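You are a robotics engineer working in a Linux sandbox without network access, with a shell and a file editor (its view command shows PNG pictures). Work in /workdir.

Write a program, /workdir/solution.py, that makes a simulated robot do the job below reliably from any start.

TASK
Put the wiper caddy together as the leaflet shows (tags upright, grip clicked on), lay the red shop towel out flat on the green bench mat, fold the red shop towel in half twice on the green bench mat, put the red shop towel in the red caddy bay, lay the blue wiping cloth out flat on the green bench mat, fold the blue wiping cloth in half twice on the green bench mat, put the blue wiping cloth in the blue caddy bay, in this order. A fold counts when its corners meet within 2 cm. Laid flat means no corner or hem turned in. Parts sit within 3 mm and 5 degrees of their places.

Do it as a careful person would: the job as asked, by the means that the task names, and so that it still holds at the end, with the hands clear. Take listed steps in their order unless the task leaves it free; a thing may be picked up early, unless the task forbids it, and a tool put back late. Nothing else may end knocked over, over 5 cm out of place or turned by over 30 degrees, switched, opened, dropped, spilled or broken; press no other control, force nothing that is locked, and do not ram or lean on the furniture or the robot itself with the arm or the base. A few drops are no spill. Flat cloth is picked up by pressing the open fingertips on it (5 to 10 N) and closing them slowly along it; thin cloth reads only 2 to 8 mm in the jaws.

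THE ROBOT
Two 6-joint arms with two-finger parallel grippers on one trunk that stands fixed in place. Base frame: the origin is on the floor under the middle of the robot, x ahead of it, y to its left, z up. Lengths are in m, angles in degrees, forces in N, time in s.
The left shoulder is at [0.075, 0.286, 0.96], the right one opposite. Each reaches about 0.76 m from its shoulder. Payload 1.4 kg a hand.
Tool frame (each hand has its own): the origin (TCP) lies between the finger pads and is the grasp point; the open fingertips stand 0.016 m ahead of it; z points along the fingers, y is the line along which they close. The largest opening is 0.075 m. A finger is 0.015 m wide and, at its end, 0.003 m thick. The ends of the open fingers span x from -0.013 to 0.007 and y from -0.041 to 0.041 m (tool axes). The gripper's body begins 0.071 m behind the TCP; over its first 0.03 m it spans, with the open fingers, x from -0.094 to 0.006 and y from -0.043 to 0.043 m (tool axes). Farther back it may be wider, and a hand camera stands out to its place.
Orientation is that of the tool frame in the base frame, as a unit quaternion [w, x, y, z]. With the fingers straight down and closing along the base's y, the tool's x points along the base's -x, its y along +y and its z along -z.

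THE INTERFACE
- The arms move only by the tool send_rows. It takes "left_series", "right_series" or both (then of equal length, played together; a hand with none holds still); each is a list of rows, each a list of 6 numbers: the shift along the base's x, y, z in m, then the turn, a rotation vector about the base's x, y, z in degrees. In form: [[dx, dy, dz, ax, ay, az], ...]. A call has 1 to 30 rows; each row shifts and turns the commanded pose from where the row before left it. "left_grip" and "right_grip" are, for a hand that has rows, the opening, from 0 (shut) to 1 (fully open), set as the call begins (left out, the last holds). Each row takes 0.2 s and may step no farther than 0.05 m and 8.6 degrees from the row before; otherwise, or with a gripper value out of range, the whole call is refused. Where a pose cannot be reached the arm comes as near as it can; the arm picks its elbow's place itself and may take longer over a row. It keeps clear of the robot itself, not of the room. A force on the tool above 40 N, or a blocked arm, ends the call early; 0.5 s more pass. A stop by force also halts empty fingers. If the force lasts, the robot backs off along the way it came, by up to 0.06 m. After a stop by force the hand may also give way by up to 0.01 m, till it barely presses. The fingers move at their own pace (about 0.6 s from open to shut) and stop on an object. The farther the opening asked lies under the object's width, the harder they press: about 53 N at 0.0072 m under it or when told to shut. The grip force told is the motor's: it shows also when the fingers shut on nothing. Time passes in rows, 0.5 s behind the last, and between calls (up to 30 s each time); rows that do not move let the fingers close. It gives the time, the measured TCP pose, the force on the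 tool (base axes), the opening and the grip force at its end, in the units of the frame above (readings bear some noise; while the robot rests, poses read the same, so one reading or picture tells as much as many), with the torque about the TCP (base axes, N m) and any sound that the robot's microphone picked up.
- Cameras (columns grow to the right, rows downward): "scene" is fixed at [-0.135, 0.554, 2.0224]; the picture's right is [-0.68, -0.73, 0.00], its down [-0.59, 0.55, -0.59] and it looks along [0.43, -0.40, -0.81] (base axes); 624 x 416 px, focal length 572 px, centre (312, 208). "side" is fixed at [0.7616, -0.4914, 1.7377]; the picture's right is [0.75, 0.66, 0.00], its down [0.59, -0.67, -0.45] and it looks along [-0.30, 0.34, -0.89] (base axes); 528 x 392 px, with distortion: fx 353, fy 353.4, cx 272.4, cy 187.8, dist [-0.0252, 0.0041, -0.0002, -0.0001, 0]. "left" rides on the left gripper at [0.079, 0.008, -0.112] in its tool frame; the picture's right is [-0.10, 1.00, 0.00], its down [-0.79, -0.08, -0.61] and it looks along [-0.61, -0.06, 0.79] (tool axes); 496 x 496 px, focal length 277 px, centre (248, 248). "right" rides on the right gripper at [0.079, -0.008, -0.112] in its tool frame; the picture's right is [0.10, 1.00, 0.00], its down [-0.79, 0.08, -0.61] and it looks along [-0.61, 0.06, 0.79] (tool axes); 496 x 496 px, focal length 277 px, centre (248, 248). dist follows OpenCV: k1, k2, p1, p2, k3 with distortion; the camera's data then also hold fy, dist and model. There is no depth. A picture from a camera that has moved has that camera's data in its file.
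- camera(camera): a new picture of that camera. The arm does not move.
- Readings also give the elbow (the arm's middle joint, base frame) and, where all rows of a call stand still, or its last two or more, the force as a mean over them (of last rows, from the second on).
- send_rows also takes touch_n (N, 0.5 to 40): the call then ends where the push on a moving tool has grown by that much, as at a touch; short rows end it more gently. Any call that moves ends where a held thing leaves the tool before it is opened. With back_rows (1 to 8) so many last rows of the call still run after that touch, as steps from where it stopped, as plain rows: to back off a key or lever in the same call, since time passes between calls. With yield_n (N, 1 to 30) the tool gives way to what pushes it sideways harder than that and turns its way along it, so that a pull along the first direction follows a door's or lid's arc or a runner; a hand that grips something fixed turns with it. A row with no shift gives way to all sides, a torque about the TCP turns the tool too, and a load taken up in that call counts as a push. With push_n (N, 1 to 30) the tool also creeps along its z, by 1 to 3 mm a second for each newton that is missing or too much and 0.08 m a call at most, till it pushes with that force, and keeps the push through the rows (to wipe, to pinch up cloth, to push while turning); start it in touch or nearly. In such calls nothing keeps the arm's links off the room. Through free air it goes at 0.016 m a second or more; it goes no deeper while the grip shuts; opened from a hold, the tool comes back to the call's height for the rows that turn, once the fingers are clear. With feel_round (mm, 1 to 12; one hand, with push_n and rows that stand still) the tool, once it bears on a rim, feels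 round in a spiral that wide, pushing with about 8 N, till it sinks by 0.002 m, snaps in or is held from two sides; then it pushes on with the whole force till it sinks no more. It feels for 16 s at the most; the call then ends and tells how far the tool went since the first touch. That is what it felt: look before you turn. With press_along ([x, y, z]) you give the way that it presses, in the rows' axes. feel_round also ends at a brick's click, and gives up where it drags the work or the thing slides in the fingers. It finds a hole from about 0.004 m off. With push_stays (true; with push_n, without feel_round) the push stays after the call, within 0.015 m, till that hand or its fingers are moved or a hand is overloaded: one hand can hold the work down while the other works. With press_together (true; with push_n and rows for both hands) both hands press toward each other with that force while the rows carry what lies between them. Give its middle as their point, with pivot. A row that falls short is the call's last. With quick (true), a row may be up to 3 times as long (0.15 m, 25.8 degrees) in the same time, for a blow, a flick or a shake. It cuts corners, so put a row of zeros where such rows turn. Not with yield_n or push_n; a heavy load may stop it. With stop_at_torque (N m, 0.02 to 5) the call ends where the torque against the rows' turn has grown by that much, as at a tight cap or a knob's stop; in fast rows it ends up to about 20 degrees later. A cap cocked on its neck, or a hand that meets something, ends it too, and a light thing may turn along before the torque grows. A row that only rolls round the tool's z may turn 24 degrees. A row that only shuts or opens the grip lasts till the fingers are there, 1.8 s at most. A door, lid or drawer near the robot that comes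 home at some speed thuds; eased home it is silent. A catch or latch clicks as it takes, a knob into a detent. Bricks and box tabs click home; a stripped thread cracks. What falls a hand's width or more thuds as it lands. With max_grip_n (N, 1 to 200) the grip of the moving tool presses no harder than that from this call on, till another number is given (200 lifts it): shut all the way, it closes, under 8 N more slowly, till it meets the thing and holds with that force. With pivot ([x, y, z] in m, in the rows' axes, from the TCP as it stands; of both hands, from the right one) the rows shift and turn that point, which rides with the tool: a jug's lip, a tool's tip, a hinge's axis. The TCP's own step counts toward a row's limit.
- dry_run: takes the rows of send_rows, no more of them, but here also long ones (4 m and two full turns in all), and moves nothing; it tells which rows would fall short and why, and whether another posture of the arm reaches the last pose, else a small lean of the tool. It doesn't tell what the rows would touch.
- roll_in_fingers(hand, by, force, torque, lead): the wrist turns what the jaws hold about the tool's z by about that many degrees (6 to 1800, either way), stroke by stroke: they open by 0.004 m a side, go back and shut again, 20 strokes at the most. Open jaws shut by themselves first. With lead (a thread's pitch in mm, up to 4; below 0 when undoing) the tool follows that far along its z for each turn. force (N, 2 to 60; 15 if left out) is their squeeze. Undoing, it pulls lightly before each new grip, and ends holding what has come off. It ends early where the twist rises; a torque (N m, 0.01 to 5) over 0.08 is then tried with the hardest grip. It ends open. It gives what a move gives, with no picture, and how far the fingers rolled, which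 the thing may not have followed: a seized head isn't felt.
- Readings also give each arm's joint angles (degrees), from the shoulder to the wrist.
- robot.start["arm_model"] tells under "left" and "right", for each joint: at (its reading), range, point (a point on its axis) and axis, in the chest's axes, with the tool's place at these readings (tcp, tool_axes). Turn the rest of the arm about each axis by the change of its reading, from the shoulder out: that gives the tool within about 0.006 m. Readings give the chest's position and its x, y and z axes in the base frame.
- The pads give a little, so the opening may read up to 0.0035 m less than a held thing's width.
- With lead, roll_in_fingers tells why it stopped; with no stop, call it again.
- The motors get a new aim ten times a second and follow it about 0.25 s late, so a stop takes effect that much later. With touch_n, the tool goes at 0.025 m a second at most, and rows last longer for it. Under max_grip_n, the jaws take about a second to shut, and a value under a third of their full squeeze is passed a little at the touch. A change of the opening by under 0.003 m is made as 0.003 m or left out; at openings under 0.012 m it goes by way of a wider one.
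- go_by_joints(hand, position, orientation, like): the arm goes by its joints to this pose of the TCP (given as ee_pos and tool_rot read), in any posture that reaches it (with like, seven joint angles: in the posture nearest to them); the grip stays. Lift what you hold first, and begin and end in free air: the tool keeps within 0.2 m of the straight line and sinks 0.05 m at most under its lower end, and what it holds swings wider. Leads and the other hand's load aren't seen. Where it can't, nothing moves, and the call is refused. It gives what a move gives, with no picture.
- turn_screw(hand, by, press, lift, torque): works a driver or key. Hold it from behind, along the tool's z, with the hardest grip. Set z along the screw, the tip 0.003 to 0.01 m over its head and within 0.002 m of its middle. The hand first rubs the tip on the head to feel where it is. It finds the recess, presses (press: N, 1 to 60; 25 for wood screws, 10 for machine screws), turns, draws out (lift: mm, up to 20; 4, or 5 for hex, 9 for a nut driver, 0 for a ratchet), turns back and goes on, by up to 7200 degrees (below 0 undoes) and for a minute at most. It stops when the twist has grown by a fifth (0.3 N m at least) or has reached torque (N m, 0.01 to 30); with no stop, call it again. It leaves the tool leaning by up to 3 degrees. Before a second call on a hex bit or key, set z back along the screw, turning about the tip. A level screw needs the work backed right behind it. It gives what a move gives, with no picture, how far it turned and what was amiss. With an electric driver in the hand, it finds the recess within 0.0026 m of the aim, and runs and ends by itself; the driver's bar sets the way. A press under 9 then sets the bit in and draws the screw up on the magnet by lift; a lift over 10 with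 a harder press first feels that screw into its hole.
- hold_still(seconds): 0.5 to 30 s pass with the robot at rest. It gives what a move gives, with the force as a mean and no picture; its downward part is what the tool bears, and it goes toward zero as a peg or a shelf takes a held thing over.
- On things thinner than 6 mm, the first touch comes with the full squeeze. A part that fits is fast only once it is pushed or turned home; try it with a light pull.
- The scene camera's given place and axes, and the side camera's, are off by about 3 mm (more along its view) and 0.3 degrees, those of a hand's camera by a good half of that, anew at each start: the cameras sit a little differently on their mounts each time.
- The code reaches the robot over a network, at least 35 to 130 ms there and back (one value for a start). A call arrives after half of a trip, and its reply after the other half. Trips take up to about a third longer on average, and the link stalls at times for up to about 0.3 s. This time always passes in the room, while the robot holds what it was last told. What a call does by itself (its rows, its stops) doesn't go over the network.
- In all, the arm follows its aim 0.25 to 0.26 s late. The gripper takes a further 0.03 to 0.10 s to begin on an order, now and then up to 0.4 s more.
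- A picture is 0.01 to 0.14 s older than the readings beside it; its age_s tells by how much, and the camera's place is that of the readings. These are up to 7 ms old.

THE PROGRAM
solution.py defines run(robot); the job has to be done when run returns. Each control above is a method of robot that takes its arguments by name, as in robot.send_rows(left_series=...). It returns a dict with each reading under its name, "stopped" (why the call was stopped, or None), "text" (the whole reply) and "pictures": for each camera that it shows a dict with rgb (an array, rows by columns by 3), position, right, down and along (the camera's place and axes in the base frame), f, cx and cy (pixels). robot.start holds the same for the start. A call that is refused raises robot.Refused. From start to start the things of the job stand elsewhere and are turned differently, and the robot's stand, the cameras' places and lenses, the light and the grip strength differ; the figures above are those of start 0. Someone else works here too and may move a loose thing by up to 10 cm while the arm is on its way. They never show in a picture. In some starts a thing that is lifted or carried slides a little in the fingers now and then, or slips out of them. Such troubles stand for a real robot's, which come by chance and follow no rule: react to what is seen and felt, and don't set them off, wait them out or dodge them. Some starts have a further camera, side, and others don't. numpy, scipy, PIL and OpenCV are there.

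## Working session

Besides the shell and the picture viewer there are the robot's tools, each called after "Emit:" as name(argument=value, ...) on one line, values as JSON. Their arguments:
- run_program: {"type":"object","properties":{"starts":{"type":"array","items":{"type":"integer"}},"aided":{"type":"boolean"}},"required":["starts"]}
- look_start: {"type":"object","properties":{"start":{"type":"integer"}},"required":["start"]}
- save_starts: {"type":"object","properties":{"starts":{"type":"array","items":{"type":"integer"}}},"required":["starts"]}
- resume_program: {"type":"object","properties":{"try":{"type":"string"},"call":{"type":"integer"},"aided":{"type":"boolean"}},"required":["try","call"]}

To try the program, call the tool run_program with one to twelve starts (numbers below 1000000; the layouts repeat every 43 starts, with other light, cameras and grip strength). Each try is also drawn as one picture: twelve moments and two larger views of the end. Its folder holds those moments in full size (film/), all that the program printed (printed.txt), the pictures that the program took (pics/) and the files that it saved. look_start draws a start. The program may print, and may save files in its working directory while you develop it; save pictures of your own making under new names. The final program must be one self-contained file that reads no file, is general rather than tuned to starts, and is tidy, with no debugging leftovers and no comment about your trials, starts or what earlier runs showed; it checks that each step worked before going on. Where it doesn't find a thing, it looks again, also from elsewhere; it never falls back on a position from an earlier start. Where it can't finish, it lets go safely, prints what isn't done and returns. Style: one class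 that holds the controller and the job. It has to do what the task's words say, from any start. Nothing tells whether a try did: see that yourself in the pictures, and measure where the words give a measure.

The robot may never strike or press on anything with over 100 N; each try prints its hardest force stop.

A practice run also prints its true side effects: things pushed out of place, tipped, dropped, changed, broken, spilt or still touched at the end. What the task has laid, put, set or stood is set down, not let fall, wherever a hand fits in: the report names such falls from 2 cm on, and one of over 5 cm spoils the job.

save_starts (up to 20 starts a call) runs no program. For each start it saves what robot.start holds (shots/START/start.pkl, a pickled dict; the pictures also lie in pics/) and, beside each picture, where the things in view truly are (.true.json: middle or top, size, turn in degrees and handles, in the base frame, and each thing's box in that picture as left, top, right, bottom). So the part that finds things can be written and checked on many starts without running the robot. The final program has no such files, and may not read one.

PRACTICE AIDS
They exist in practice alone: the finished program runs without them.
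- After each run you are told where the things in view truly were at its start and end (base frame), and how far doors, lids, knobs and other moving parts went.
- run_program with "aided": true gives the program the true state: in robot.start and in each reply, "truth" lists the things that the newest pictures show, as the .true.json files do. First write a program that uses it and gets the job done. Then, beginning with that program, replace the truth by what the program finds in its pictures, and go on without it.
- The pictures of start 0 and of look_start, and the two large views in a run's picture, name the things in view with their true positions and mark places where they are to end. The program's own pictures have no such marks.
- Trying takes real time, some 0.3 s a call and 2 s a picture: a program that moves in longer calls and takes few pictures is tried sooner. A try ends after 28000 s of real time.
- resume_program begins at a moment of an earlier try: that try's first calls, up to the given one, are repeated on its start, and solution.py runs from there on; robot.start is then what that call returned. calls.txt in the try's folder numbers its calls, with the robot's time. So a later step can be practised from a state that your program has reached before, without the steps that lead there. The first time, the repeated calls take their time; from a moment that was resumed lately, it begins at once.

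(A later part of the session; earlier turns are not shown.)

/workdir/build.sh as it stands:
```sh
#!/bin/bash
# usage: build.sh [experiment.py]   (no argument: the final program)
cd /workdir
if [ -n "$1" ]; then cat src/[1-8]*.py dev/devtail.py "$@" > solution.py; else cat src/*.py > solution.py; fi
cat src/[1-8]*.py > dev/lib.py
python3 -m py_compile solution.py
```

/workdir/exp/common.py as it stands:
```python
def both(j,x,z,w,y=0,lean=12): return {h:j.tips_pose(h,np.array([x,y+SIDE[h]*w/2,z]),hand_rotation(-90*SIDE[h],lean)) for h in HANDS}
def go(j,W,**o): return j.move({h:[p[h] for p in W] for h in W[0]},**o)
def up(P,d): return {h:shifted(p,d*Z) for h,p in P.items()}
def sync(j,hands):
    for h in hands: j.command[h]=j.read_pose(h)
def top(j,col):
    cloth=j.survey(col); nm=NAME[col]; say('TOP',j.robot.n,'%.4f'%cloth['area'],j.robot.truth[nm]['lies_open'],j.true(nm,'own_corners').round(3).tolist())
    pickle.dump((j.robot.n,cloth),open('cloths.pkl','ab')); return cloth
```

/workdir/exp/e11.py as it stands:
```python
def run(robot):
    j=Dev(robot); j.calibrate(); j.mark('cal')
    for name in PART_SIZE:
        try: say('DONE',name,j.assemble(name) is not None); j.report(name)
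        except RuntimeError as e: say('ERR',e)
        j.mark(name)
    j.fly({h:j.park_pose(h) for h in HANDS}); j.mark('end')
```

```bash
cd /workdir && cat exp/e9.py exp/e13.py exp/r.py; cat dev/last.sh dev/tops.py dev/mock.py dev/seq.sh
```

```text
def draw_out(j,cloth,rng):
    h='left' if cloth['middle'][1]>0.08 else rng.choice(HANDS); W=0.05; best=None
    for c in cloth['corners']:
        o=j.pinch_options(h,cloth,c['point']+0.02*c['inward'],W)
        if o:
            sc=length(c['point']-cloth['middle'])+0.06*corner_merit(c)-0.012*o[0][0]+rng.normal(0,0.01)
            if best is None or sc>best[0]: best=sc,o[0][1],c
    j.park(OTHER[h]); P={h:best[1]}; c=best[2]
    pickle.dump((j.robot.n-1,P),open('plans.pkl','ab'))
    ok=j.pinch(P,W); j.picture(h); say('PINCH1',ok,j.opening(h))
    if not ok: j.shift([h],0.1*Z); return False
    j.move({h:[j.reach_down(h,at_height(0.6*cloth['middle']+0.4*c['point'],0.40)),j.reach_down(h,[0.0,-0.13*SIDE[h],0.41]),j.reach_down(h,[-0.0,0.12*SIDE[h],0.06]),j.reach_down(h,[-0.0,0.16*SIDE[h],0.026])]},speed=0.2)
    j.let_go([h],0.05); j.held=[j.tips(h)[:2]]; return True
def hem(j,cloth,rng,V):
    best=None; W=0.036; H={'X':0.013,'P':0.010,'D':0.022,'C':0.008}[V]; tilt=rng.choice([0,2.5]); sweep=rng.choice([0,1]) if V in 'X' else 1
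    fresh=lambda c: 0.45 if any(length(c['point']-p)<0.07 for p in j.held) else 1
    hems=sorted([(m*fresh(a)*fresh(b),a,b) for m,a,b in likely_hems(cloth)],key=lambda t:-t[0])
    for score,a,b in hems[:5]:
        if best and score<best[0]: break
        for l,r in ((a,b),(b,a)):
            if abs(wrap(heading(l['point']-r['point'])-90))>100: continue
            u=unit(r['point']-l['point']); n=np.array([-u[1],u[0]]); n*=np.sign(n@(cloth['middle']-l['point']))
            T={}; Yw={}
            for h,c,e in (('left',l,u),('right',r,-u)):
                T[h]=c['point']+{'X':0.015*c['inward']+(W/2+H-0.01)*e,'P':0.018*c['inward']+(W/2+H-0.013)*n,'D':(W/2+H)*c['inward'],'C':0.036*c['inward']}[V]
                y={'X':heading(n),'P':heading(e),'D':heading(e-n),'C':heading(e+n)}[V]; bb=j.bearing(h,at_height(T[h],0))
                Yw[h]=y if V=='P' else bb+wrap(y-bb,180)
            P,cost=j.pinch_pair(cloth,T,W,Yw)
            if P and (best is None or score/(1+0.1*cost)>best[0]): best=(score/(1+0.1*cost),P,l,r,cost,np.sign(cross(n,u)))
    if best is None: say('NO PAIR'); return draw_out(j,cloth,rng)
    _,P,l,r,cost,way=best
    say('PAIR',best[0],cost,way,[(c['point'],int(c['angle']),c['runs']) for c in (l,r)],[j.wrist_state(h,P[h]).round() for h in HANDS])
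    pickle.dump((j.robot.n,P),open('plans.pkl','ab')); before=j.robot.truth[j.nm]['lies_open']
    ok=j.pinch(P,W); say('PINCH2',ok,[j.opening(h) for h in HANDS])
    if not ok:
        j.shift(HANDS,-0.022*Z,speed=0.06); j.let_go(HANDS,W); return False
    line=j.tips('left')-j.tips('right'); w=min(length(line),0.3); rot=wrap(90-heading(line))
    yaws={h:np.clip(j.wrist_state(h,P[h])[3]+rot,-28*SIDE[h]-85,-28*SIDE[h]+85) for h in HANDS}
    def one(h,x,z,w):
        p=np.array([x*way,SIDE[h]*w/2+max(0,length(line)-0.25)/2,z])
        for lean in range(10 if abs(yaws[h])>60 and yaws[h]*SIDE[h]<0 else 0,-31,-5):
            pose=j.tips_pose(h,p,hand_rotation(yaws[h],lean))
            if j.trunk_gap(h,pose)>0.035: break
        return pose
    def both(x,z,w): return {h:one(h,x,z,w) for h in HANDS}
    go(j,[{h:shifted(j.aim(h),0.08*Z) for h in HANDS},both(-0.05,0.32,w)])
    for k in range(5):
        w+=0.025; go(j,[both(-0.05,0.32,w)],speed=0.1); got=length(j.tips('left')-j.tips('right')); say('WIDTH',w,got)
        if w-got>0.015 or w>0.3: break
    w=got+j.tense
    say(j.true(j.nm,'own_corners').round(3).tolist())
    if not j.holds_cloth(HANDS): say('LOST')
    out={}
    for h in HANDS:
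        d=toward(yaws[h]+90); out[h]=d*np.sign(d@[way,SIDE[h],0])*(V!='C')
    flap=0.012+np.mean([abs(o[0]) for o in out.values()])*W+0.015*(V=='C')
    drop=CLOTH_SIDE-flap; end=CLOTH_SIDE/2-flap; back={'X':0,'P':0.03,'D':0.025,'C':0.015}[V]
    go(j,[both(-0.15,0.29,w),both(-0.15,drop+0.02,w),both(-0.10,drop-0.02,w),both(end+back-0.03,0.04+back,w),both(end+back,0.02+back,w)],speed=0.18)
    for h in HANDS: j.picture(h)
    E=both(end,0.005,w if V=='P' else got-0.012*sweep)
    def pressed(d): return {h:j.pushing(h,nudged(p,np.r_[d*out[h],np.radians(tilt)*np.cross(Z,out[h])],carried(p,FINGERTIP*Z)),-j.f2*Z) for h,p in E.items()}
    go(j,[up(E,0.002),pressed(0)],speed=0.04)
    go(j,[pressed(W/2+0.014)],speed=0.07,openings=dict.fromkeys(HANDS,W+0.004),max_grip_n=200)
    for h in HANDS: j.picture(h)
    j.held=[j.tips(h)[:2]+0.03*out[h][:2] for h in HANDS]
    go(j,[{h:(at_height(j.pose(h)[0],z),E[h][1]) for h in HANDS} for z in (0.035,0.11)])
    say('LAID',j.robot.n,V,sweep,tilt,way,before,j.robot.truth[j.nm]['lies_open'])
    return True
def square(cloth):
    b=cv2.boxPoints(cv2.minAreaRect(cloth['outline'].astype(np.float32))).astype(float); m=(b+np.roll(b,1,0))/2
    return m[m[:,1].argmax()],m[m[:,1].argmin()]
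def fold1(j,cloth):
    l,r=square(cloth); u=unit(r-l); W=0.04
    P,cost=j.pinch_pair(cloth,{'left':l+0.016*u,'right':r-0.016*u},W,{'left':heading(u),'right':heading(-u)})
    pickle.dump((j.robot.n,P),open('plans.pkl','ab'))
    ok=j.pinch(P,W); say('PINCHA',ok,[j.opening(h) for h in HANDS]); w=length(j.tips('left')-j.tips('right'))+0.012
    def B(x,z,roll=0): return {h:nudged(p,np.r_[0,0,0,0,-np.radians(roll),0],carried(p,FINGERTIP*Z)) for h,p in both(j,x,z,w).items()}
    go(j,[{h:shifted(j.aim(h),0.06*Z) for h in HANDS},B(0.0,0.17),B(0.11,0.15)],speed=0.12); say(j.true(j.nm,'own_corners').round(3).tolist())
    go(j,[B(0.07,0.105),B(-0.02,0.03,35),B(-0.05,0.012,40)],speed=0.12)
    j.set_fingers(dict.fromkeys(HANDS,0.014))
    go(j,[B(-0.08,0.025,40),B(-0.08,0.1,20)],speed=0.1)
def fold2(j,cloth,rng):
    l,r=square(cloth); u=unit(r-l); W=rng.choice([0.05,0.07]); j.force=rng.choice([8,16]); h='right'; j.park('left'); say('FOLD2',W,j.force)
    P={h:j.pinch_options(h,cloth,(l+r)/2+[0.005,0],W,heading(u)+90)[0][1]}
    pickle.dump((j.robot.n-1,P),open('plans.pkl','ab'))
    ok=j.pinch(P,W); say('PINCHB',ok,j.opening(h)); j.picture(h); p=j.tips(h)
    def B(y,z,roll=0): return {h:j.tips_pose(h,np.array([p[0],p[1]+y,z]),turn(X,roll)@hand_rotation(0))}
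    go(j,[B(0,0.17),B(0.09,0.15)],speed=0.1); say(j.true(j.nm,'own_corners').round(3).tolist())
    for n in j.fixed: j.picture(n)
    go(j,[B(0.05,0.10),B(-0.04,0.03,35),B(-0.07,0.016,40)],speed=0.1)
    j.set_fingers({h:0.02}); go(j,[B(-0.11,0.03,40),B(-0.11,0.12,20)],speed=0.1)
def run(robot):
    j=Dev(robot); j.calibrate(); j.set_fingers({'left':0.0}); j.mark('cal')
    s=int(os.getcwd().split('start')[-1]); col=('red','blue')[s%2]; j.nm=NAME[col]; rng=np.random.default_rng(s)
    j.force=7; j.squeeze=200; j.tense=0.012; j.f2=4.5; j.held=[]; V='XXDCXP'[s//2%6]; say('VAR',col,V)
    for k in range(3):
        if draw_out(j,j.whole_cloth(col,[]),rng): break
    for rep in range(9):
        cloth=top(j,col); j.mark('seen'); op=j.robot.truth[j.nm]['lies_open']
        if rep==8 or rep>=5 and op>=0.95-0.02*(rep-5): break
        hem(j,cloth,rng,V)
    if op>0.85 or 'mock' in os.getcwd():
        fold1(j,cloth); cloth=top(j,col); j.mark('fold1'); fold2(j,cloth,rng); top(j,col); j.mark('fold2')
def tips4(cloth):
    """extreme points: far-left, near-left, near-right, far-right"""
    o=cloth['outline']; a=wrap(cv2.minAreaRect(o.astype(np.float32))[2],90)
    D=[toward(a+45+90*k)[:2] for k in range(4)]
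    return [o[(o@d).argmax()] for d in D],D
def tip_pose(j,h,p):
    b=j.bearing(h,at_height(p,0))
    for off in (0,20,-20,40,-40,60,-60):
        pose=j.tips_pose(h,at_height(p,CLOTH_TOP),hand_rotation(b+off)); pose=shifted(pose,(j.touch_height(pose[1])-CLOTH_TOP)*Z)
        if j.trunk_gap(h,pose)>0.03: return pose
    return pose
def drag(j,spots,goals,force=2.5,mu=1.0):
    P={h:tip_pose(j,h,spots[h]) for h in spots}; G={h:tip_pose(j,h,goals[h]) for h in spots}; way={h:unit(at_height(goals[h]-spots[h],0)) for h in P}
    j.move({h:[shifted(p,0.1*Z),shifted(p,0.016*Z)] for h,p in P.items()},openings=dict.fromkeys(P,0.0))
    trail={h:j.aim(h)[0]-j.pose(h)[0] for h in P}
    j.press(P,force)
    j.move({h:shifted(j.pushing(h,G[h],force*(mu*way[h]-Z)),trail[h]) for h in P},speed=0.06)
    left={h:min(0.02,(G[h][0]-j.pose(h)[0])@way[h]) for h in P}
    if max(left.values())>0.003: j.move({h:shifted(j.aim(h),max(0,left[h])*way[h]) for h in P},speed=0.04)
    j.move({h:[shifted(j.pose(h),z*Z) for z in (0.012,0.06)] for h in P},speed=0.12)
def lay(j,cloth,H=0.018,W=0.036,roll=25,extra=0.008,zt=0.022):
    best=None
    fresh=lambda c: 0.45 if any(length(c['point']-p)<0.07 for p in j.held) else 1
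    hems=sorted([(m*fresh(a)*fresh(b),a,b) for m,a,b in likely_hems(cloth)],key=lambda t:-t[0])
    for score,a,b in hems[:5]:
        if best and score<best[0]: break
        for l,r in ((a,b),(b,a)):
            if abs(wrap(heading(l['point']-r['point'])-90))>100: continue
            u=unit(r['point']-l['point']); n=np.array([-u[1],u[0]]); n*=np.sign(n@(cloth['middle']-l['point']))
            T={h:c['point']+0.018*c['inward']+(W/2+H-0.013)*n for h,c in (('left',l),('right',r))}
            P,cost=j.pinch_pair(cloth,T,W,{'left':heading(u),'right':heading(-u)})
            if P and (best is None or score/(1+0.1*cost)>best[0]): best=(score/(1+0.1*cost),P,l,r,cost,np.sign(cross(n,u)))
    if best is None: say('NO PAIR'); return None
    _,P,l,r,cost,way=best
    pickle.dump((j.robot.n,P),open('plans.pkl','ab'))
    ok=j.pinch(P,W); say('PINCH2',ok,[j.opening(h) for h in HANDS])
    if not ok:
        j.shift(HANDS,-0.022*Z,speed=0.06); j.let_go(HANDS,W); return False
    line=j.tips('left')-j.tips('right'); w=min(length(line),0.3); rot=wrap(90-heading(line))
    yaws={h:np.clip(j.wrist_state(h,P[h])[3]+rot,-28*SIDE[h]-85,-28*SIDE[h]+85) for h in HANDS}
    def one(h,x,z,w,roll):
        p=np.array([x*way,0.005+SIDE[h]*w/2+max(0,length(line)-0.25)/2,z])
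        for lean in range(10 if abs(yaws[h])>60 and yaws[h]*SIDE[h]<0 else 0,-31,-5):
            pose=j.tips_pose(h,p,turn(Y,-roll*way)@hand_rotation(yaws[h],lean))
            if j.trunk_gap(h,pose)>0.035: break
        return pose
    def B(x,z,roll=0): return {h:one(h,x,z,w,roll) for h in HANDS}
    L=CLOTH_SIDE-W-H
    go(j,[{h:shifted(j.aim(h),0.08*Z) for h in HANDS},B(-0.08,L+0.07)])
    for k in range(5):
        w+=0.025; go(j,[B(-0.08,L+0.07)],speed=0.1); got=length(j.tips('left')-j.tips('right')); say('WIDTH',w,got)
        if w-got>0.015 or w>0.3: break
    w=got+0.012
    xt=-CLOTH_SIDE/2+L-0.45*(H+zt); xe=xt-H-extra
    go(j,[B(-0.15,L+0.06),B(-0.15,L+0.02),B(-0.10,L-0.02),B(xt-0.03,H+zt+0.015),B(xt,H+zt,roll/2)],speed=0.18)
    go(j,[B(xe,0.01,roll)],speed=0.06)
    for h in HANDS: j.picture(h)
    w=got; go(j,[B(xe,0.01,roll)],openings=dict.fromkeys(HANDS,0.024),rest=1)
    go(j,[B(xe-0.03,0.04,roll),B(xe-0.03,0.1,roll/2)])
    j.held=[np.array([way*0.11,s*0.12]) for s in (1,-1)]
    return way
def unroll(j,cloth,way):
    C,D=tips4(cloth); (a,b),(c,d)=((0,3),(1,2))[::int(way)]
    u=unit(C[c]-C[d]); n=way*np.array([u[1],-u[0]]); m=(C[c]+C[d])/2+(CLOTH_SIDE+0.003)*n
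    S={'left':C[a]-0.014*D[a],'right':C[b]-0.014*D[b]}
    drag(j,S,{'left':m+(CLOTH_SIDE/2+0.008)*u-0.014*D[a],'right':m-(CLOTH_SIDE/2+0.008)*u-0.014*D[b]})
def run(robot):
    j=Dev(robot); j.restore('016_start11',199); col='blue'; j.nm=NAME[col]
    cloth=top(j,col); way=-1
    for k in range(3):
        unroll(j,cloth,way); cloth=top(j,col)
        way=lay(j,cloth); cloth=top(j,col); j.mark('s')
    unroll(j,cloth,way); cloth=top(j,col)
cd /workdir; date; R=$(ls runs | tail -1); cut -c1-${2:-200} runs/$R/dev.txt | grep -E "${1:-TOP|PINCH|>>}"; tail -5 runs/$R/printed.txt; cd dev; python3 tops.py ${R%_*} ${3:-0.0015} ${4:-5} ${R#*start}
"""tops.py run starts... : rectified surveys, one row per start (robot at the bottom)"""
from dv import *
def allp(f):
    out=[]
    try:
        with open(f,'rb') as h:
            while True: out.append(pickle.load(h))
    except Exception: return out
def topview(vs,lo=(-0.24,-0.21),hi=(0.21,0.24),step=0.002):
    G=level_grid(lo,hi,step,CLOTH_TOP)[::-1,::-1]; im=np.zeros(G.shape); best=np.full(G.shape[:2],9.0)
    for v in vs:
        if 'image' not in v: fill(v)
        px=project(v,G); d=np.where(sample(v['clear'].astype(np.float32),px)>0.99,length(G-v['camera'][0]),9.0)
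        m=d<best; im[m]=sample(v['image'],px)[m]; best=np.minimum(best,d)
    px=lambda p:(int((G[0,0,1]-p[1])/step),int((G[0,0,0]-p[0])/step))
    return bgr(im),px
if __name__=='__main__':
    rows=[]; step=float(sys.argv[2]); N=int(sys.argv[3])
    for s in sys.argv[4:]:
        run='%s_start%s'%(sys.argv[1],s); V=views(run,False); C=allp('/workdir/runs/%s/cloths.pkl'%run); P=dict(allp('/workdir/runs/%s/plans.pkl'%run)); row=[]
        for n,c in C:
            ns=c.get('ns') or [k for k in V if n-5<=k<=n and 'tool' in V[k] and V[k]['tool'][0][2]>0.15]
            im,px=topview([V[k] for k in ns],step=step); nm=NAME[c['colour']]
            if nm in V[n]['truth']:
                for k,p in enumerate(true(V[n],nm,'own_corners')): cv2.circle(im,px(p),2,[(0,255,255),(255,255,255),(0,0,0),(255,0,255)][k],-1)
            for h,pose in P.get(n,{}).items(): cv2.line(im,px(carried(pose,[0,0.016,0.016])),px(carried(pose,[0,-0.016,0.016])),(0,255,0),1)
            row.append(label(im,'%s/%d %.2f'%(s,n,V[n]['truth'].get(nm,{}).get('lies_open',0))))
        rows+=row+[row[0]*0]*(-len(row)%N)
    cv2.imwrite('/workdir/v/a.png',montage(rows,N))
"""kinematic mock: python3 dev/mock.py [start]"""
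import sys,os,pickle,shutil,numpy as np,cv2,time
sys.path.insert(0,'/workdir'); import solution as S
from scipy.spatial.transform import Rotation as Ro
class Refused(Exception): pass
class Mock:
    Refused=Refused
    def __init__(s):
        s.st=pickle.load(open('/workdir/shots/0/start.pkl','rb')); s.t=0; s.P={}; s.op={h:0.075 for h in S.HANDS}
        for h in S.HANDS:
            w,x,y,z=s.st[h+'_tool_rot']; s.P[h]=(np.array(s.st[h+'_ee_pos']),Ro.from_quat([x,y,z,w]).as_matrix())
        s.mount={h:S.compose(S.inverse(s.P[h]),S.CaddyJob.given_camera(s.st['pictures'][h])) for h in S.HANDS}
        s.rng=np.random.default_rng(0); s.k=0; s.draw(); s.start=dict(s.read(),pictures={c:s.pic(c) for c in s.st['pictures']})
    def draw(s):
        s.map=np.full((1600,1200,3),170,np.uint8)
        def poly(p,c): cv2.fillPoly(s.map,[((np.array(p)+[0.425,0.8])*1000).astype(np.int32)],c)
        sq=np.array([[1,1],[-1,1],[-1,-1],[1,-1]])
        poly(sq*0.165,(50,120,90)); poly(sq*S.PATCH_HALF+[0.04-0.097,-0.305],(190,50,50)); poly(sq*S.PATCH_HALF+[0.04+0.097,-0.305],(60,100,200))
        c=(170,60,60) if int(sys.argv[1] if len(sys.argv)>1 else 0)%2==0 else (60,100,190)
        if s.k==0: poly(sq*0.07+s.rng.normal(0,0.02,(4,2))+[-0.06,0.33],c)
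        else: poly(sq*0.13@S.turn(S.Z,s.rng.normal(0,20)/s.k**2)[:2,:2]+s.rng.normal(0,0.03,(4,2))/s.k**3,c)
    def pic(s,c):
        p=dict(s.st['pictures'][c]); cam=S.compose(s.P[c],s.mount[c]) if c in S.HANDS else S.CaddyJob.given_camera(p)
        p['position']=cam[0]; p['right'],p['down'],p['along']=cam[1].T; H,W=p['rgb'].shape[:2]
        v={'camera':cam,'focus':np.array([p['f']]*2),'centre':np.array([p['cx'],p['cy']])-0.5,'lens':np.array(p.get('dist',[0,0])[:2],float)}
        g=S.on_plane(v,np.dstack(np.meshgrid(np.arange(W),np.arange(H))),0.743)
        p['rgb']=cv2.GaussianBlur(cv2.remap(s.map,((g[...,:2]+[0,0.8])*1000).astype(np.float32),None,1,borderValue=(150,150,150)),(0,0),0.7); return p
    def truth(s):
        return [dict(name=n,centre=[0.4,0,0.75],top=[0.425,0,0.742],own_corners=[[0.4,0,0.75]]*4,lies_open=0.5,yaw=0,tilt=0) for n in ('green bench mat','red shop towel','blue wiping cloth','divider','red tag','blue tag','carry grip')]
    def read(s,stopped=None):
        r={'time':s.t,'stopped':stopped,'text':'time','pictures':{},'truth':s.truth()}
        for h in S.HANDS:
            x,y,z,w=Ro.from_matrix(s.P[h][1]).as_quat(); r.update({h+'_ee_pos':s.P[h][0].tolist(),h+'_tool_rot':[w,x,y,z],h+'_opening':max(0.0015,s.op[h]),h+'_grip_force':50,h+'_ft_force':[0,0,0],h+'_moment':[0,0,0]})
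        return r
    def camera(s,camera): return {'pictures':{camera:s.pic(camera)},'truth':s.truth()}
    def hold_still(s,seconds): s.t+=seconds; return s.read()
    def send_rows(s,**k):
        laid=False
        for h in S.HANDS:
            rows=k.get(h+'_series',[]); assert len(rows)<=30
            if h+'_grip' in k:
                assert rows; laid|=s.op[h]==0 and k[h+'_grip']>0 and s.P[h][0][2]<0.78; s.op[h]=k[h+'_grip']*0.075
            for r in rows:
                f=3 if k.get('quick') else 1
                assert S.length(r[:3])<=0.05*f and S.length(r[3:])<=8.6*f
                s.P[h]=S.nudged(s.P[h],np.r_[r[:3],np.radians(r[3:])])
            if rows: n=len(rows)
        if laid: s.k+=1; s.draw()
        s.t+=0.6+0.2*n; return s.read()
d='/tmp/mock/x_start%s'%(sys.argv[1] if len(sys.argv)>1 else 0); shutil.rmtree(d,True); os.makedirs(d); os.chdir(d)
t=time.time(); m=Mock(); S.run(m); print('ok sim %.0f real %.0f'%(m.t,time.time()-t))
for d in $(ls -dv runs/$1_start*); do grep -E '^(TOP|PINCH|NO PAIR|LOST)' $d/dev.txt | awk -v s=${d##*start} 'BEGIN{printf "%s: ",s} /^TOP/{printf " %.2f ", $4} /^LOST/{printf "L"} /^PINCH/{printf "%s%s",substr($1,6),substr($2,1,1)} END{print ""}'; done; cat runs/$1_start*/dev.txt | grep -E '>>' | cut -c1-130 | sed 's/[0-9.]\+/N/g' | sort | uniq -c | sort -rn | head
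```

```bash
cd /workdir && ./build.sh exp/common.py exp/e11.py
```

```text
(no output)
```

Emit:
run_program(starts=[0,1,2,3,5,11,19,25], aided=true)

```text
start 0: the program ran to its end; ended at 232 s after 176 calls; force stops 0; side effects: none; picture: runs/022_start0/film.png
truly, at the start (base frame, m): divider middle [0.343, -0.488, 0.788], turned -26.0 degrees; red tag middle [0.505, -0.484, 0.781], turned -14.0 degrees; blue tag middle [0.684, -0.457, 0.781], turned 1.0 degrees; carry grip middle [0.725, -0.234, 0.753], turned 82.0 degrees; red shop towel middle [0.385, 0.367, 0.757], its own corners [[0.421, 0.393, 0.741], [0.484, 0.347, 0.751], [0.322, 0.344, 0.741], [0.343, 0.448, 0.748]], 26% lying open; green bench mat top [0.425, 0.0, 0.742], turned -90.0 degrees; red caddy bay top [0.368, -0.305, 0.744], turned -90.0 degrees; blue wiping cloth middle [0.598, 0.36, 0.759], its own corners [[0.52, 0.364, 0.741], [0.518, 0.301, 0.741], [0.587, 0.279, 0.753], [0.63, 0.467, 0.741]], 23% lying open; blue caddy bay top [0.562, -0.305, 0.744], turned -90.0 degrees; divider stand middle [0.343, -0.488, 0.753], turned -26.0 degrees; first tag stand middle [0.505, -0.484, 0.753], turned -14.0 degrees; wiper caddy middle [0.465, -0.301, 0.765], turned -90.0 degrees
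truly, at the end (base frame, m): divider middle [0.465, -0.306, 0.786], turned -90.0 degrees; red tag middle [0.365, -0.203, 0.779], turned 0.0 degrees; blue tag middle [0.565, -0.202, 0.779], turned 0.0 degrees; carry grip middle [0.465, -0.306, 0.827], turned -90.0 degrees; red shop towel middle [0.385, 0.367, 0.757], its own corners [[0.421, 0.393, 0.741], [0.484, 0.347, 0.751], [0.322, 0.344, 0.741], [0.343, 0.448, 0.748]], 26% lying open; green bench mat top [0.425, 0.0, 0.742], turned -90.0 degrees; red caddy bay top [0.368, -0.305, 0.744], turned -90.0 degrees; blue wiping cloth middle [0.598, 0.36, 0.759], its own corners [[0.52, 0.364, 0.741], [0.518, 0.301, 0.741], [0.587, 0.279, 0.753], [0.63, 0.467, 0.741]], 23% lying open; blue caddy bay top [0.562, -0.305, 0.744], turned -90.0 degrees; divider stand middle [0.343, -0.488, 0.753], turned -26.0 degrees; wiper caddy middle [0.465, -0.301, 0.765], turned -90.0 degrees; first tag stand middle [0.505, -0.483, 0.753], turned -14.0 degrees

start 1: the program ran to its end; ended at 311 s after 215 calls; force stops 0; side effects: none; picture: runs/022_start1/film.png
truly, at the start (base frame, m): divider middle [0.368, -0.459, 0.788], turned -1.0 degrees; red tag middle [0.524, -0.501, 0.781], turned 30.0 degrees; blue tag middle [0.659, -0.488, 0.781], turned -4.0 degrees; carry grip middle [0.763, -0.277, 0.753], turned 112.0 degrees; red shop towel middle [0.36, 0.344, 0.76], its own corners [[0.394, 0.365, 0.741], [0.454, 0.318, 0.752], [0.294, 0.315, 0.741], [0.316, 0.417, 0.741]], 24% lying open; green bench mat top [0.425, 0.0, 0.742], turned -90.0 degrees; red caddy bay top [0.368, -0.305, 0.744], turned -90.0 degrees; blue wiping cloth middle [0.564, 0.319, 0.759], its own corners [[0.501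, 0.311, 0.741], [0.533, 0.231, 0.744], [0.567, 0.224, 0.75], [0.559, 0.442, 0.741]], 22% lying open; blue caddy bay top [0.562, -0.305, 0.744], turned -90.0 degrees; divider stand middle [0.368, -0.459, 0.753], turned -1.0 degrees; first tag stand middle [0.524, -0.501, 0.753], turned 30.0 degrees; wiper caddy middle [0.465, -0.301, 0.765], turned -90.0 degrees
truly, at the end (base frame, m): divider middle [0.465, -0.306, 0.786], turned -90.0 degrees; red tag middle [0.365, -0.202, 0.779], turned 0.0 degrees; blue tag middle [0.564, -0.203, 0.779], turned 0.0 degrees; carry grip middle [0.347, -0.268, 0.756], turned -57.0 degrees; red shop towel middle [0.36, 0.344, 0.76], its own corners [[0.394, 0.365, 0.741], [0.454, 0.318, 0.752], [0.294, 0.315, 0.741], [0.316, 0.417, 0.741]], 24% lying open; green bench mat top [0.425, 0.0, 0.742], turned -90.0 degrees; red caddy bay top [0.368, -0.305, 0.744], turned -90.0 degrees; blue wiping cloth middle [0.564, 0.319, 0.759], its own corners [[0.501, 0.311, 0.741], [0.533, 0.231, 0.744], [0.567, 0.224, 0.75], [0.559, 0.442, 0.741]], 22% lying open; blue caddy bay top [0.562, -0.305, 0.744], turned -90.0 degrees; divider stand middle [0.368, -0.458, 0.753], turned 0.0 degrees; wiper caddy middle [0.465, -0.301, 0.765], turned -90.0 degrees; first tag stand middle [0.523, -0.499, 0.753], turned 31.0 degrees

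start 2: the program ran to its end; ended at 247 s after 181 calls; force stops 0; side effects: none; picture: runs/022_start2/film.png
truly, at the start (base frame, m): divider middle [0.369, -0.472, 0.788], turned 8.0 degrees; red tag middle [0.52, -0.451, 0.781], turned -5.0 degrees; blue tag middle [0.63, -0.497, 0.781], turned -30.0 degrees; carry grip middle [0.631, -0.025, 0.753], turned 78.0 degrees; red shop towel middle [0.363, 0.287, 0.758], its own corners [[0.396, 0.308, 0.741], [0.455, 0.256, 0.748], [0.286, 0.293, 0.741], [0.32, 0.357, 0.741]], 25% lying open; green bench mat top [0.425, 0.0, 0.742], turned -90.0 degrees; red caddy bay top [0.368, -0.305, 0.744], turned -90.0 degrees; blue wiping cloth middle [0.584, 0.342, 0.76], its own corners [[0.513, 0.322, 0.741], [0.56, 0.25, 0.741], [0.622, 0.306, 0.78], [0.595, 0.464, 0.741]], 24% lying open; blue caddy bay top [0.562, -0.305, 0.744], turned -90.0 degrees; divider stand middle [0.369, -0.472, 0.753], turned 8.0 degrees; wiper caddy middle [0.465, -0.301, 0.765], turned -90.0 degrees; first tag stand middle [0.52, -0.451, 0.753], turned -5.0 degrees; second tag stand middle [0.63, -0.497, 0.753], turned -30.0 degrees
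truly, at the end (base frame, m): divider middle [0.464, -0.304, 0.786], turned 90.0 degrees; red tag middle [0.365, -0.203, 0.779], turned 0.0 degrees; blue tag middle [0.565, -0.203, 0.779], turned 0.0 degrees; carry grip middle [0.464, -0.304, 0.827], turned 90.0 degrees; red shop towel middle [0.363, 0.287, 0.758], its own corners [[0.396, 0.308, 0.741], [0.455, 0.256, 0.748], [0.286, 0.293, 0.741], [0.32, 0.357, 0.741]], 25% lying open; green bench mat top [0.425, 0.0, 0.742], turned -90.0 degrees; red caddy bay top [0.368, -0.305, 0.744], turned -90.0 degrees; blue wiping cloth middle [0.584, 0.342, 0.76], its own corners [[0.513, 0.322, 0.741], [0.56, 0.25, 0.741], [0.622, 0.306, 0.78], [0.595, 0.464, 0.741]], 24% lying open; blue caddy bay top [0.562, -0.305, 0.744], turned -90.0 degrees; divider stand middle [0.369, -0.47, 0.753], turned 8.0 degrees; wiper caddy middle [0.465, -0.301, 0.765], turned -90.0 degrees; first tag stand middle [0.52, -0.452, 0.753], turned -4.0 degrees; second tag stand middle [0.629, -0.498, 0.753], turned -30.0 degrees

start 3: the program crashed; ended at 209 s after 157 calls; force stops 0; side effects: wp caddy is still touched; wp blue tag is still touched; picture: runs/022_start3/film.png
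truly, at the start (base frame, m): divider middle [0.36, -0.461, 0.788], turned -4.0 degrees; red tag middle [0.521, -0.457, 0.781], turned -16.0 degrees; blue tag middle [0.749, -0.404, 0.781], turned 30.0 degrees; carry grip middle [0.669, -0.062, 0.753], turned 90.0 degrees; red shop towel middle [0.381, 0.362, 0.757], its own corners [[0.43, 0.372, 0.741], [0.438, 0.295, 0.744], [0.29, 0.392, 0.741], [0.349, 0.449, 0.745]], 25% lying open; green bench mat top [0.425, 0.0, 0.742], turned -90.0 degrees; red caddy bay top [0.368, -0.305, 0.744], turned -90.0 degrees; blue wiping cloth middle [0.616, 0.372, 0.757], its own corners [[0.545, 0.348, 0.741], [0.612, 0.284, 0.742], [0.605, 0.264, 0.768], [0.583, 0.48, 0.741]], 23% lying open; blue caddy bay top [0.562, -0.305, 0.744], turned -90.0 degrees; divider stand middle [0.36, -0.461, 0.753], turned -4.0 degrees; first tag stand middle [0.521, -0.457, 0.753], turned -16.0 degrees; wiper caddy middle [0.465, -0.301, 0.765], turned -90.0 degrees
truly, at the end (base frame, m): divider middle [0.465, -0.306, 0.786], turned -90.0 degrees; red tag middle [0.365, -0.202, 0.779], turned 0.0 degrees; blue tag middle [0.565, -0.203, 0.807], turned 1.0 degrees; carry grip middle [0.465, -0.306, 0.827], turned -90.0 degrees; red shop towel middle [0.381, 0.362, 0.757], its own corners [[0.43, 0.372, 0.741], [0.438, 0.295, 0.744], [0.29, 0.392, 0.741], [0.349, 0.449, 0.745]], 25% lying open; green bench mat top [0.425, 0.0, 0.742], turned -90.0 degrees; red caddy bay top [0.368, -0.305, 0.744], turned -90.0 degrees; blue wiping cloth middle [0.616, 0.372, 0.757], its own corners [[0.545, 0.348, 0.741], [0.612, 0.284, 0.742], [0.605, 0.264, 0.768], [0.583, 0.48, 0.741]], 23% lying open; blue caddy bay top [0.562, -0.305, 0.744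], turned -90.0 degrees; wiper caddy middle [0.465, -0.301, 0.765], turned -90.0 degrees; first tag stand middle [0.521, -0.459, 0.753], turned -16.0 degrees; second tag stand middle [0.75, -0.406, 0.753], turned 23.0 degrees; leaflet middle [0.832, -0.051, 0.873], turned -81.0 degrees; divider stand middle [0.36, -0.462, 0.753], turned -4.0 degrees
Traceback (most recent call last):
  File "solution.py", line 1335, in run
    try: say('DONE',name,j.assemble(name) is not None); j.report(name)
                         ~~~~~~~~~~^^^^^^
  File "solution.py", line 1179, in assemble
    if self.fit_in(name, held):
       ~~~~~~~~~~~^^^^^^^^^^^^
  File "solution.py", line 1143, in fit_in
    lowest = next(h for h in np.arange(-0.003, mouth, 0.002) if self.gap_to_things('right', tool(0, 0, h), 0.01) > 0.001)
StopIteration

start 5: the program ran to its end; ended at 222 s after 165 calls; force stops 0; side effects: none; picture: runs/022_start5/film.png
truly, at the start (base frame, m): divider middle [0.345, -0.498, 0.788], turned -18.0 degrees; red tag middle [0.503, -0.491, 0.781], turned 26.0 degrees; blue tag middle [0.649, -0.48, 0.781], turned 24.0 degrees; carry grip middle [0.64, -0.113, 0.753], turned -71.0 degrees; red shop towel middle [0.369, 0.295, 0.758], its own corners [[0.407, 0.318, 0.741], [0.469, 0.277, 0.746], [0.279, 0.305, 0.741], [0.321, 0.371, 0.741]], 28% lying open; green bench mat top [0.425, 0.0, 0.742], turned -90.0 degrees; red caddy bay top [0.368, -0.305, 0.744], turned -90.0 degrees; blue wiping cloth middle [0.628, 0.333, 0.756], its own corners [[0.552, 0.291, 0.741], [0.594, 0.234, 0.763], [0.634, 0.239, 0.745], [0.624, 0.455, 0.741]], 23% lying open; blue caddy bay top [0.562, -0.305, 0.744], turned -90.0 degrees; divider stand middle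 [0.345, -0.498, 0.753], turned -18.0 degrees; first tag stand middle [0.503, -0.491, 0.753], turned 26.0 degrees; wiper caddy middle [0.465, -0.301, 0.765], turned -90.0 degrees; second tag stand middle [0.649, -0.48, 0.753], turned 24.0 degrees
truly, at the end (base frame, m): divider middle [0.464, -0.306, 0.786], turned -90.0 degrees; red tag middle [0.365, -0.203, 0.779], turned 0.0 degrees; blue tag middle [0.565, -0.203, 0.779], turned 0.0 degrees; carry grip middle [0.464, -0.306, 0.827], turned 90.0 degrees; red shop towel middle [0.369, 0.295, 0.758], its own corners [[0.407, 0.318, 0.741], [0.469, 0.277, 0.746], [0.279, 0.305, 0.741], [0.321, 0.371, 0.741]], 28% lying open; green bench mat top [0.425, 0.0, 0.742], turned -90.0 degrees; red caddy bay top [0.368, -0.305, 0.744], turned -90.0 degrees; blue wiping cloth middle [0.628, 0.333, 0.756], its own corners [[0.552, 0.291, 0.741], [0.594, 0.234, 0.763], [0.634, 0.239, 0.745], [0.624, 0.455, 0.741]], 23% lying open; blue caddy bay top [0.562, -0.305, 0.744], turned -90.0 degrees; divider stand middle [0.345, -0.497, 0.753], turned -18.0 degrees; wiper caddy middle [0.465, -0.301, 0.765], turned -90.0 degrees; first tag stand middle [0.502, -0.489, 0.753], turned 27.0 degrees

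start 11: the program ran to its end; ended at 261 s after 199 calls; force stops 0; side effects: none; picture: runs/022_start11/film.png
truly, at the start (base frame, m): divider middle [0.337, -0.658, 0.788], turned -2.0 degrees; red tag middle [0.47, -0.605, 0.781], turned 0.0 degrees; blue tag middle [0.666, -0.546, 0.781], turned 14.0 degrees; carry grip middle [0.558, -0.149, 0.754], turned 38.0 degrees; red shop towel middle [0.29, 0.139, 0.758], its own corners [[0.323, 0.156, 0.741], [0.377, 0.097, 0.752], [0.219, 0.121, 0.741], [0.235, 0.208, 0.741]], 25% lying open; green bench mat top [0.375, -0.15, 0.742], turned -90.0 degrees; red caddy bay top [0.318, -0.455, 0.744], turned -90.0 degrees; blue wiping cloth middle [0.537, 0.19, 0.759], its own corners [[0.464, 0.213, 0.741], [0.496, 0.116, 0.742], [0.506, 0.188, 0.773], [0.559, 0.326, 0.741]], 30% lying open; blue caddy bay top [0.512, -0.455, 0.744], turned -90.0 degrees; divider stand middle [0.337, -0.658, 0.753], turned -2.0 degrees; wiper caddy middle [0.415, -0.451, 0.765], turned -90.0 degrees; first tag stand middle [0.47, -0.605, 0.753], turned 0.0 degrees
truly, at the end (base frame, m): divider middle [0.415, -0.456, 0.786], turned -90.0 degrees; red tag middle [0.342, -0.29, 0.744], turned -92.0 degrees; blue tag middle [0.515, -0.353, 0.779], turned 0.0 degrees; carry grip middle [0.415, -0.456, 0.827], turned -90.0 degrees; red shop towel middle [0.29, 0.139, 0.758], its own corners [[0.323, 0.156, 0.741], [0.377, 0.097, 0.752], [0.219, 0.121, 0.741], [0.235, 0.208, 0.741]], 25% lying open; green bench mat top [0.375, -0.15, 0.742], turned -90.0 degrees; red caddy bay top [0.318, -0.455, 0.744], turned -90.0 degrees; blue wiping cloth middle [0.537, 0.19, 0.759], its own corners [[0.464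, 0.213, 0.741], [0.496, 0.116, 0.742], [0.506, 0.188, 0.773], [0.559, 0.326, 0.741]], 30% lying open; blue caddy bay top [0.512, -0.455, 0.744], turned -90.0 degrees; wiper caddy middle [0.415, -0.451, 0.765], turned -90.0 degrees; divider stand middle [0.337, -0.656, 0.753], turned -2.0 degrees; orange lead middle [0.43, 0.625, 0.743]; first tag stand middle [0.47, -0.605, 0.753], turned 0.0 degrees; orange plug middle [0.562, 0.602, 0.747], turned -90.0 degrees; orange plug middle [0.562, 0.647, 0.747], turned -90.0 degrees

start 19: the program ran to its end; ended at 237 s after 176 calls; force stops 0; side effects: none; picture: runs/022_start19/film.png
truly, at the start (base frame, m): divider middle [0.359, -0.495, 0.788], turned -15.0 degrees; red tag middle [0.511, -0.503, 0.781], turned 9.0 degrees; blue tag middle [0.621, -0.5, 0.781], turned -18.0 degrees; carry grip middle [0.723, -0.252, 0.753], turned 149.0 degrees; red shop towel middle [0.368, 0.379, 0.76], its own corners [[0.397, 0.371, 0.741], [0.423, 0.304, 0.751], [0.291, 0.421, 0.741], [0.366, 0.458, 0.741]], 23% lying open; green bench mat top [0.425, 0.0, 0.742], turned -90.0 degrees; red caddy bay top [0.368, -0.305, 0.744], turned -90.0 degrees; blue wiping cloth middle [0.607, 0.29, 0.761], its own corners [[0.536, 0.251, 0.741], [0.594, 0.199, 0.741], [0.589, 0.2, 0.749], [0.591, 0.415, 0.741]], 25% lying open; blue caddy bay top [0.562, -0.305, 0.744], turned -90.0 degrees; divider stand middle [0.359, -0.495, 0.753], turned -15.0 degrees; first tag stand middle [0.511, -0.503, 0.753], turned 9.0 degrees; wiper caddy middle [0.465, -0.301, 0.765], turned -90.0 degrees; second tag stand middle [0.621, -0.5, 0.753], turned -18.0 degrees; leaflet middle [0.753, 0.069, 0.873], turned -98.0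 degrees
truly, at the end (base frame, m): divider middle [0.465, -0.306, 0.786], turned -90.0 degrees; red tag middle [0.365, -0.202, 0.779], turned 0.0 degrees; blue tag middle [0.565, -0.203, 0.779], turned 0.0 degrees; carry grip middle [0.465, -0.306, 0.827], turned 90.0 degrees; red shop towel middle [0.368, 0.379, 0.76], its own corners [[0.397, 0.371, 0.741], [0.423, 0.304, 0.751], [0.291, 0.421, 0.741], [0.366, 0.458, 0.741]], 23% lying open; green bench mat top [0.425, 0.0, 0.742], turned -90.0 degrees; red caddy bay top [0.368, -0.305, 0.744], turned -90.0 degrees; blue wiping cloth middle [0.607, 0.29, 0.761], its own corners [[0.536, 0.251, 0.741], [0.594, 0.199, 0.741], [0.589, 0.2, 0.749], [0.591, 0.415, 0.741]], 25% lying open; blue caddy bay top [0.562, -0.305, 0.744], turned -90.0 degrees; divider stand middle [0.359, -0.494, 0.753], turned -15.0 degrees; wiper caddy middle [0.465, -0.301, 0.765], turned -90.0 degrees; first tag stand middle [0.511, -0.501, 0.753], turned 9.0 degrees; second tag stand middle [0.621, -0.5, 0.753], turned -18.0 degrees

start 25: the program ran to its end; ended at 248 s after 181 calls; force stops 0; side effects: none; picture: runs/022_start25/film.png
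truly, at the start (base frame, m): divider middle [0.299, -0.62, 0.788], turned -2.0 degrees; red tag middle [0.466, -0.648, 0.781], turned 16.0 degrees; blue tag middle [0.569, -0.656, 0.781], turned -9.0 degrees; carry grip middle [0.683, -0.477, 0.753], turned -32.0 degrees; red shop towel middle [0.307, 0.226, 0.758], its own corners [[0.351, 0.25, 0.741], [0.395, 0.189, 0.747], [0.206, 0.239, 0.741], [0.276, 0.302, 0.743]], 25% lying open; green bench mat top [0.375, -0.15, 0.742], turned -90.0 degrees; red caddy bay top [0.318, -0.455, 0.744], turned -90.0 degrees; blue wiping cloth middle [0.528, 0.186, 0.758], its own corners [[0.465, 0.168, 0.741], [0.54, 0.091, 0.742], [0.527, 0.085, 0.759], [0.496, 0.288, 0.741]], 23% lying open; blue caddy bay top [0.512, -0.455, 0.744], turned -90.0 degrees; divider stand middle [0.299, -0.62, 0.753], turned -2.0 degrees; wiper caddy middle [0.415, -0.451, 0.765], turned -90.0 degrees; first tag stand middle [0.466, -0.648, 0.753], turned 16.0 degrees
truly, at the end (base frame, m): divider middle [0.415, -0.456, 0.786], turned -90.0 degrees; red tag middle [0.315, -0.352, 0.779], turned 180.0 degrees; blue tag middle [0.515, -0.353, 0.779], turned 0.0 degrees; carry grip middle [0.415, -0.456, 0.827], turned -90.0 degrees; red shop towel middle [0.307, 0.226, 0.758], its own corners [[0.351, 0.25, 0.741], [0.395, 0.189, 0.747], [0.206, 0.239, 0.741], [0.276, 0.302, 0.743]], 25% lying open; green bench mat top [0.375, -0.15, 0.742], turned -90.0 degrees; red caddy bay top [0.318, -0.455, 0.744], turned -90.0 degrees; blue wiping cloth middle [0.528, 0.186, 0.758], its own corners [[0.465, 0.168, 0.741], [0.54, 0.091, 0.742], [0.527, 0.085, 0.759], [0.496, 0.288, 0.741]], 23% lying open; blue caddy bay top [0.512, -0.455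, 0.744], turned -90.0 degrees; wiper caddy middle [0.415, -0.451, 0.765], turned -90.0 degrees; divider stand middle [0.299, -0.617, 0.753], turned -2.0 degrees; orange lead middle [0.429, 0.625, 0.743]; first tag stand middle [0.466, -0.647, 0.753], turned 23.0 degrees; orange plug middle [0.561, 0.602, 0.747], turned -90.0 degrees; orange plug middle [0.561, 0.648, 0.747], turned -90.0 degrees; second tag stand middle [0.568, -0.657, 0.753], turned -10.0 degrees
```

```bash
cd /workdir; for s in 1 11; do echo == $s; grep -E "DONE|ERR|SEAT|INHAND|>>|GRASP" runs/022_start$s/dev.txt | cut -c1-220; done; for s in 0 2 3 5 19 25; do echo == $s; grep -E "ERR|SEAT|INHAND|>>" runs/022_start$s/dev.txt | cut -c1-160; done
```

```text
== 1
GRASP divider 0 0 0 0 180 0.02
SEAT divider 0.75 [-0.4 -0.6  0.4] [-0.2 -0.  -0.2]
DONE divider True
GRASP grip 56 12 54 0 180 0.071
GRASP grip 56 12 0 0.015 180 0.039
    >> ['stopped in row 4 (right hand): the held thing left the tool; the commanded pose is now the measured one']
GRASP grip 52 12 0 0.028 180 0.039
GRASP grip 0 0 0 0 0 0.039
    >> ['heard: thud', 'stopped in row 14 (right hand): the held thing left the tool; the commanded pose is now the measured one']
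INHAND grip [0.0, 0.04] (array([ 0.8, -0.7,  2. ]), array([0.1, 0.6, 0.1])) (array([-1.3, -0.8, 10.2]), array([ 0. , -0.3,  0.1]))
ERR DROPPED grip
GRASP red tag 9 0 0 0 0 0.019
SEAT red tag 0.56 [ 0.9  0.  -3.1] [-0.2 -0.4  0.2]
DONE red tag True
GRASP blue tag 39 0 0 0 180 0.019
SEAT blue tag 0.55 [-1.3 -0.9 -4.6] [-0.6  0.3  0.4]
DONE blue tag True
== 11
GRASP divider 0 0 0 0 180 0.02
SEAT divider 0.75 [ 0.  -0.9  0.2] [-0.2  0.8 -0.4]
DONE divider True
GRASP grip 12 0 0 0 0 0.039
GRASP grip 0 0 0 0 0 0.039
    >> ['heard: snap']
SEAT grip 0.67 [ 0.3 -3.7 -4.1] [-0.1 -0.4 -0. ]
DONE grip True
GRASP red tag 12 0 0 0 180 0.019
INHAND red tag [0.37, 0.39] (array([ -2.3,   0.2, -10.8]), array([ 1.2, -2.8, -0.5])) (array([-10.4,   0.1,  -9.5]), array([ 1.2,  6.8, -0.3]))
INHAND red tag [0.38, 0.4] (array([0. , 0.3, 0. ]), array([ 1.3, -0.1, -0.4])) (array([ -1.2,   0.8, -13.8]), array([0.8, 0.3, 0.1]))
    >> ['heard: thud', 'stopped in row 4 (right hand): the held thing left the tool; the commanded pose is now the measured one']
INHAND red tag [0.01, 0.01] (array([ 2.1,  0.5, -3.8]), array([-0.1,  0.5, -0. ])) (array([ 3. ,  0.2, -5.4]), array([-0.,  1., -0.]))
ERR DROPPED red tag
GRASP blue tag 54 0 0 0 0 0.019
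SEAT blue tag 0.5 [ 0.6 -0.7 -6.6] [-0.2  0.7  0.4]
DONE blue tag True
== 0
SEAT divider 0.73 [-0.3 -1.4  0.1] [-0.2  0.4 -0.5]
    >> ['heard: snap']
SEAT grip 0.63 [ 0.4 -3.8 -3.6] [ 0.1  1.3 -0.7]
SEAT red tag 0.54 [ 0.6  0.3 -3.6] [-0.2 -0.5  0.2]
SEAT blue tag 0.49 [-1.2  0.2 -5.4] [-0.8  0.1  0.4]
== 2
SEAT divider 0.75 [ 1.2 -1.2 -0.2] [-0.3 -0.  -0.4]
    >> ['heard: snap']
SEAT grip 0.67 [ 0.8 -2.9 -4.4] [ 0.1 -1.5  0.4]
SEAT red tag 0.59 [ 1.3 -0.2 -3.2] [-0.  -0.2  0.1]
INHAND blue tag [0.54, 0.54] (array([-0.1,  0.6, -5.8]), array([0.3, 0.5, 0. ])) (array([-0.1,  0.6, -5.9]), array([ 0.3,  0.4, -0. ]))
SEAT blue tag 0.51 [-1.6 -0.1 -5.3] [-0.6  0.3  0.3]
== 3
SEAT divider 0.73 [-0.5 -0.8  0.7] [-0.2  0.3 -0.2]
    >> ['heard: snap']
SEAT grip 0.63 [-0.1 -4.2 -4.2] [-0.3 -0.8  0.2]
SEAT red tag 0.5 [ 2.4  0.1 -1.1] [ 0.  -3.   0.5]
== 5
SEAT divider 0.75 [-0.4 -1.2  0.2] [-0.1  0.2 -0.3]
    >> ['heard: snap']
SEAT grip 0.69 [-0.4 -3.1 -4.5] [ 0.2 -0.5  0.1]
SEAT red tag 0.59 [ 1.1 -0.3 -3.1] [-0.2 -0.1  0.2]
SEAT blue tag 0.54 [-1.  -0.6 -4.7] [-0.6  0.3  0.5]
== 19
SEAT divider 0.77 [-0.9 -0.8  1.1] [-0.3  0.4 -0.3]
    >> ['heard: snap']
SEAT grip 0.66 [-0.5 -3.7 -4.3] [ 0.1  0.8 -0.1]
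SEAT red tag 0.56 [ 1.1 -0.2 -2.9] [-0.2 -0.1  0.2]
SEAT blue tag 0.51 [-0.7 -0.8 -4.4] [-0.6  0.3  0.3]
== 25
SEAT divider 0.69 [-1.2 -0.4  0.8] [-0.4  0.4  0.1]
    >> ['heard: snap']
SEAT grip 0.67 [-2.  -2.9 -3.7] [ 0.2 -1.8  1.1]
SEAT red tag 0.53 [1.  0.1 2.4] [ 0.2 -2.9  0.4]
INHAND blue tag [0.34, 0.51] (array([ 1.2,  0.8, -5.4]), array([ 0.3, -0. , -0.3])) (array([  1.2,   0.7, -22.2]), array([ 0.2,  0.5, -0.4]))
SEAT blue tag 0.49 [-1.1 -0.7 -3.1] [-0.   0.5  0.5]
```

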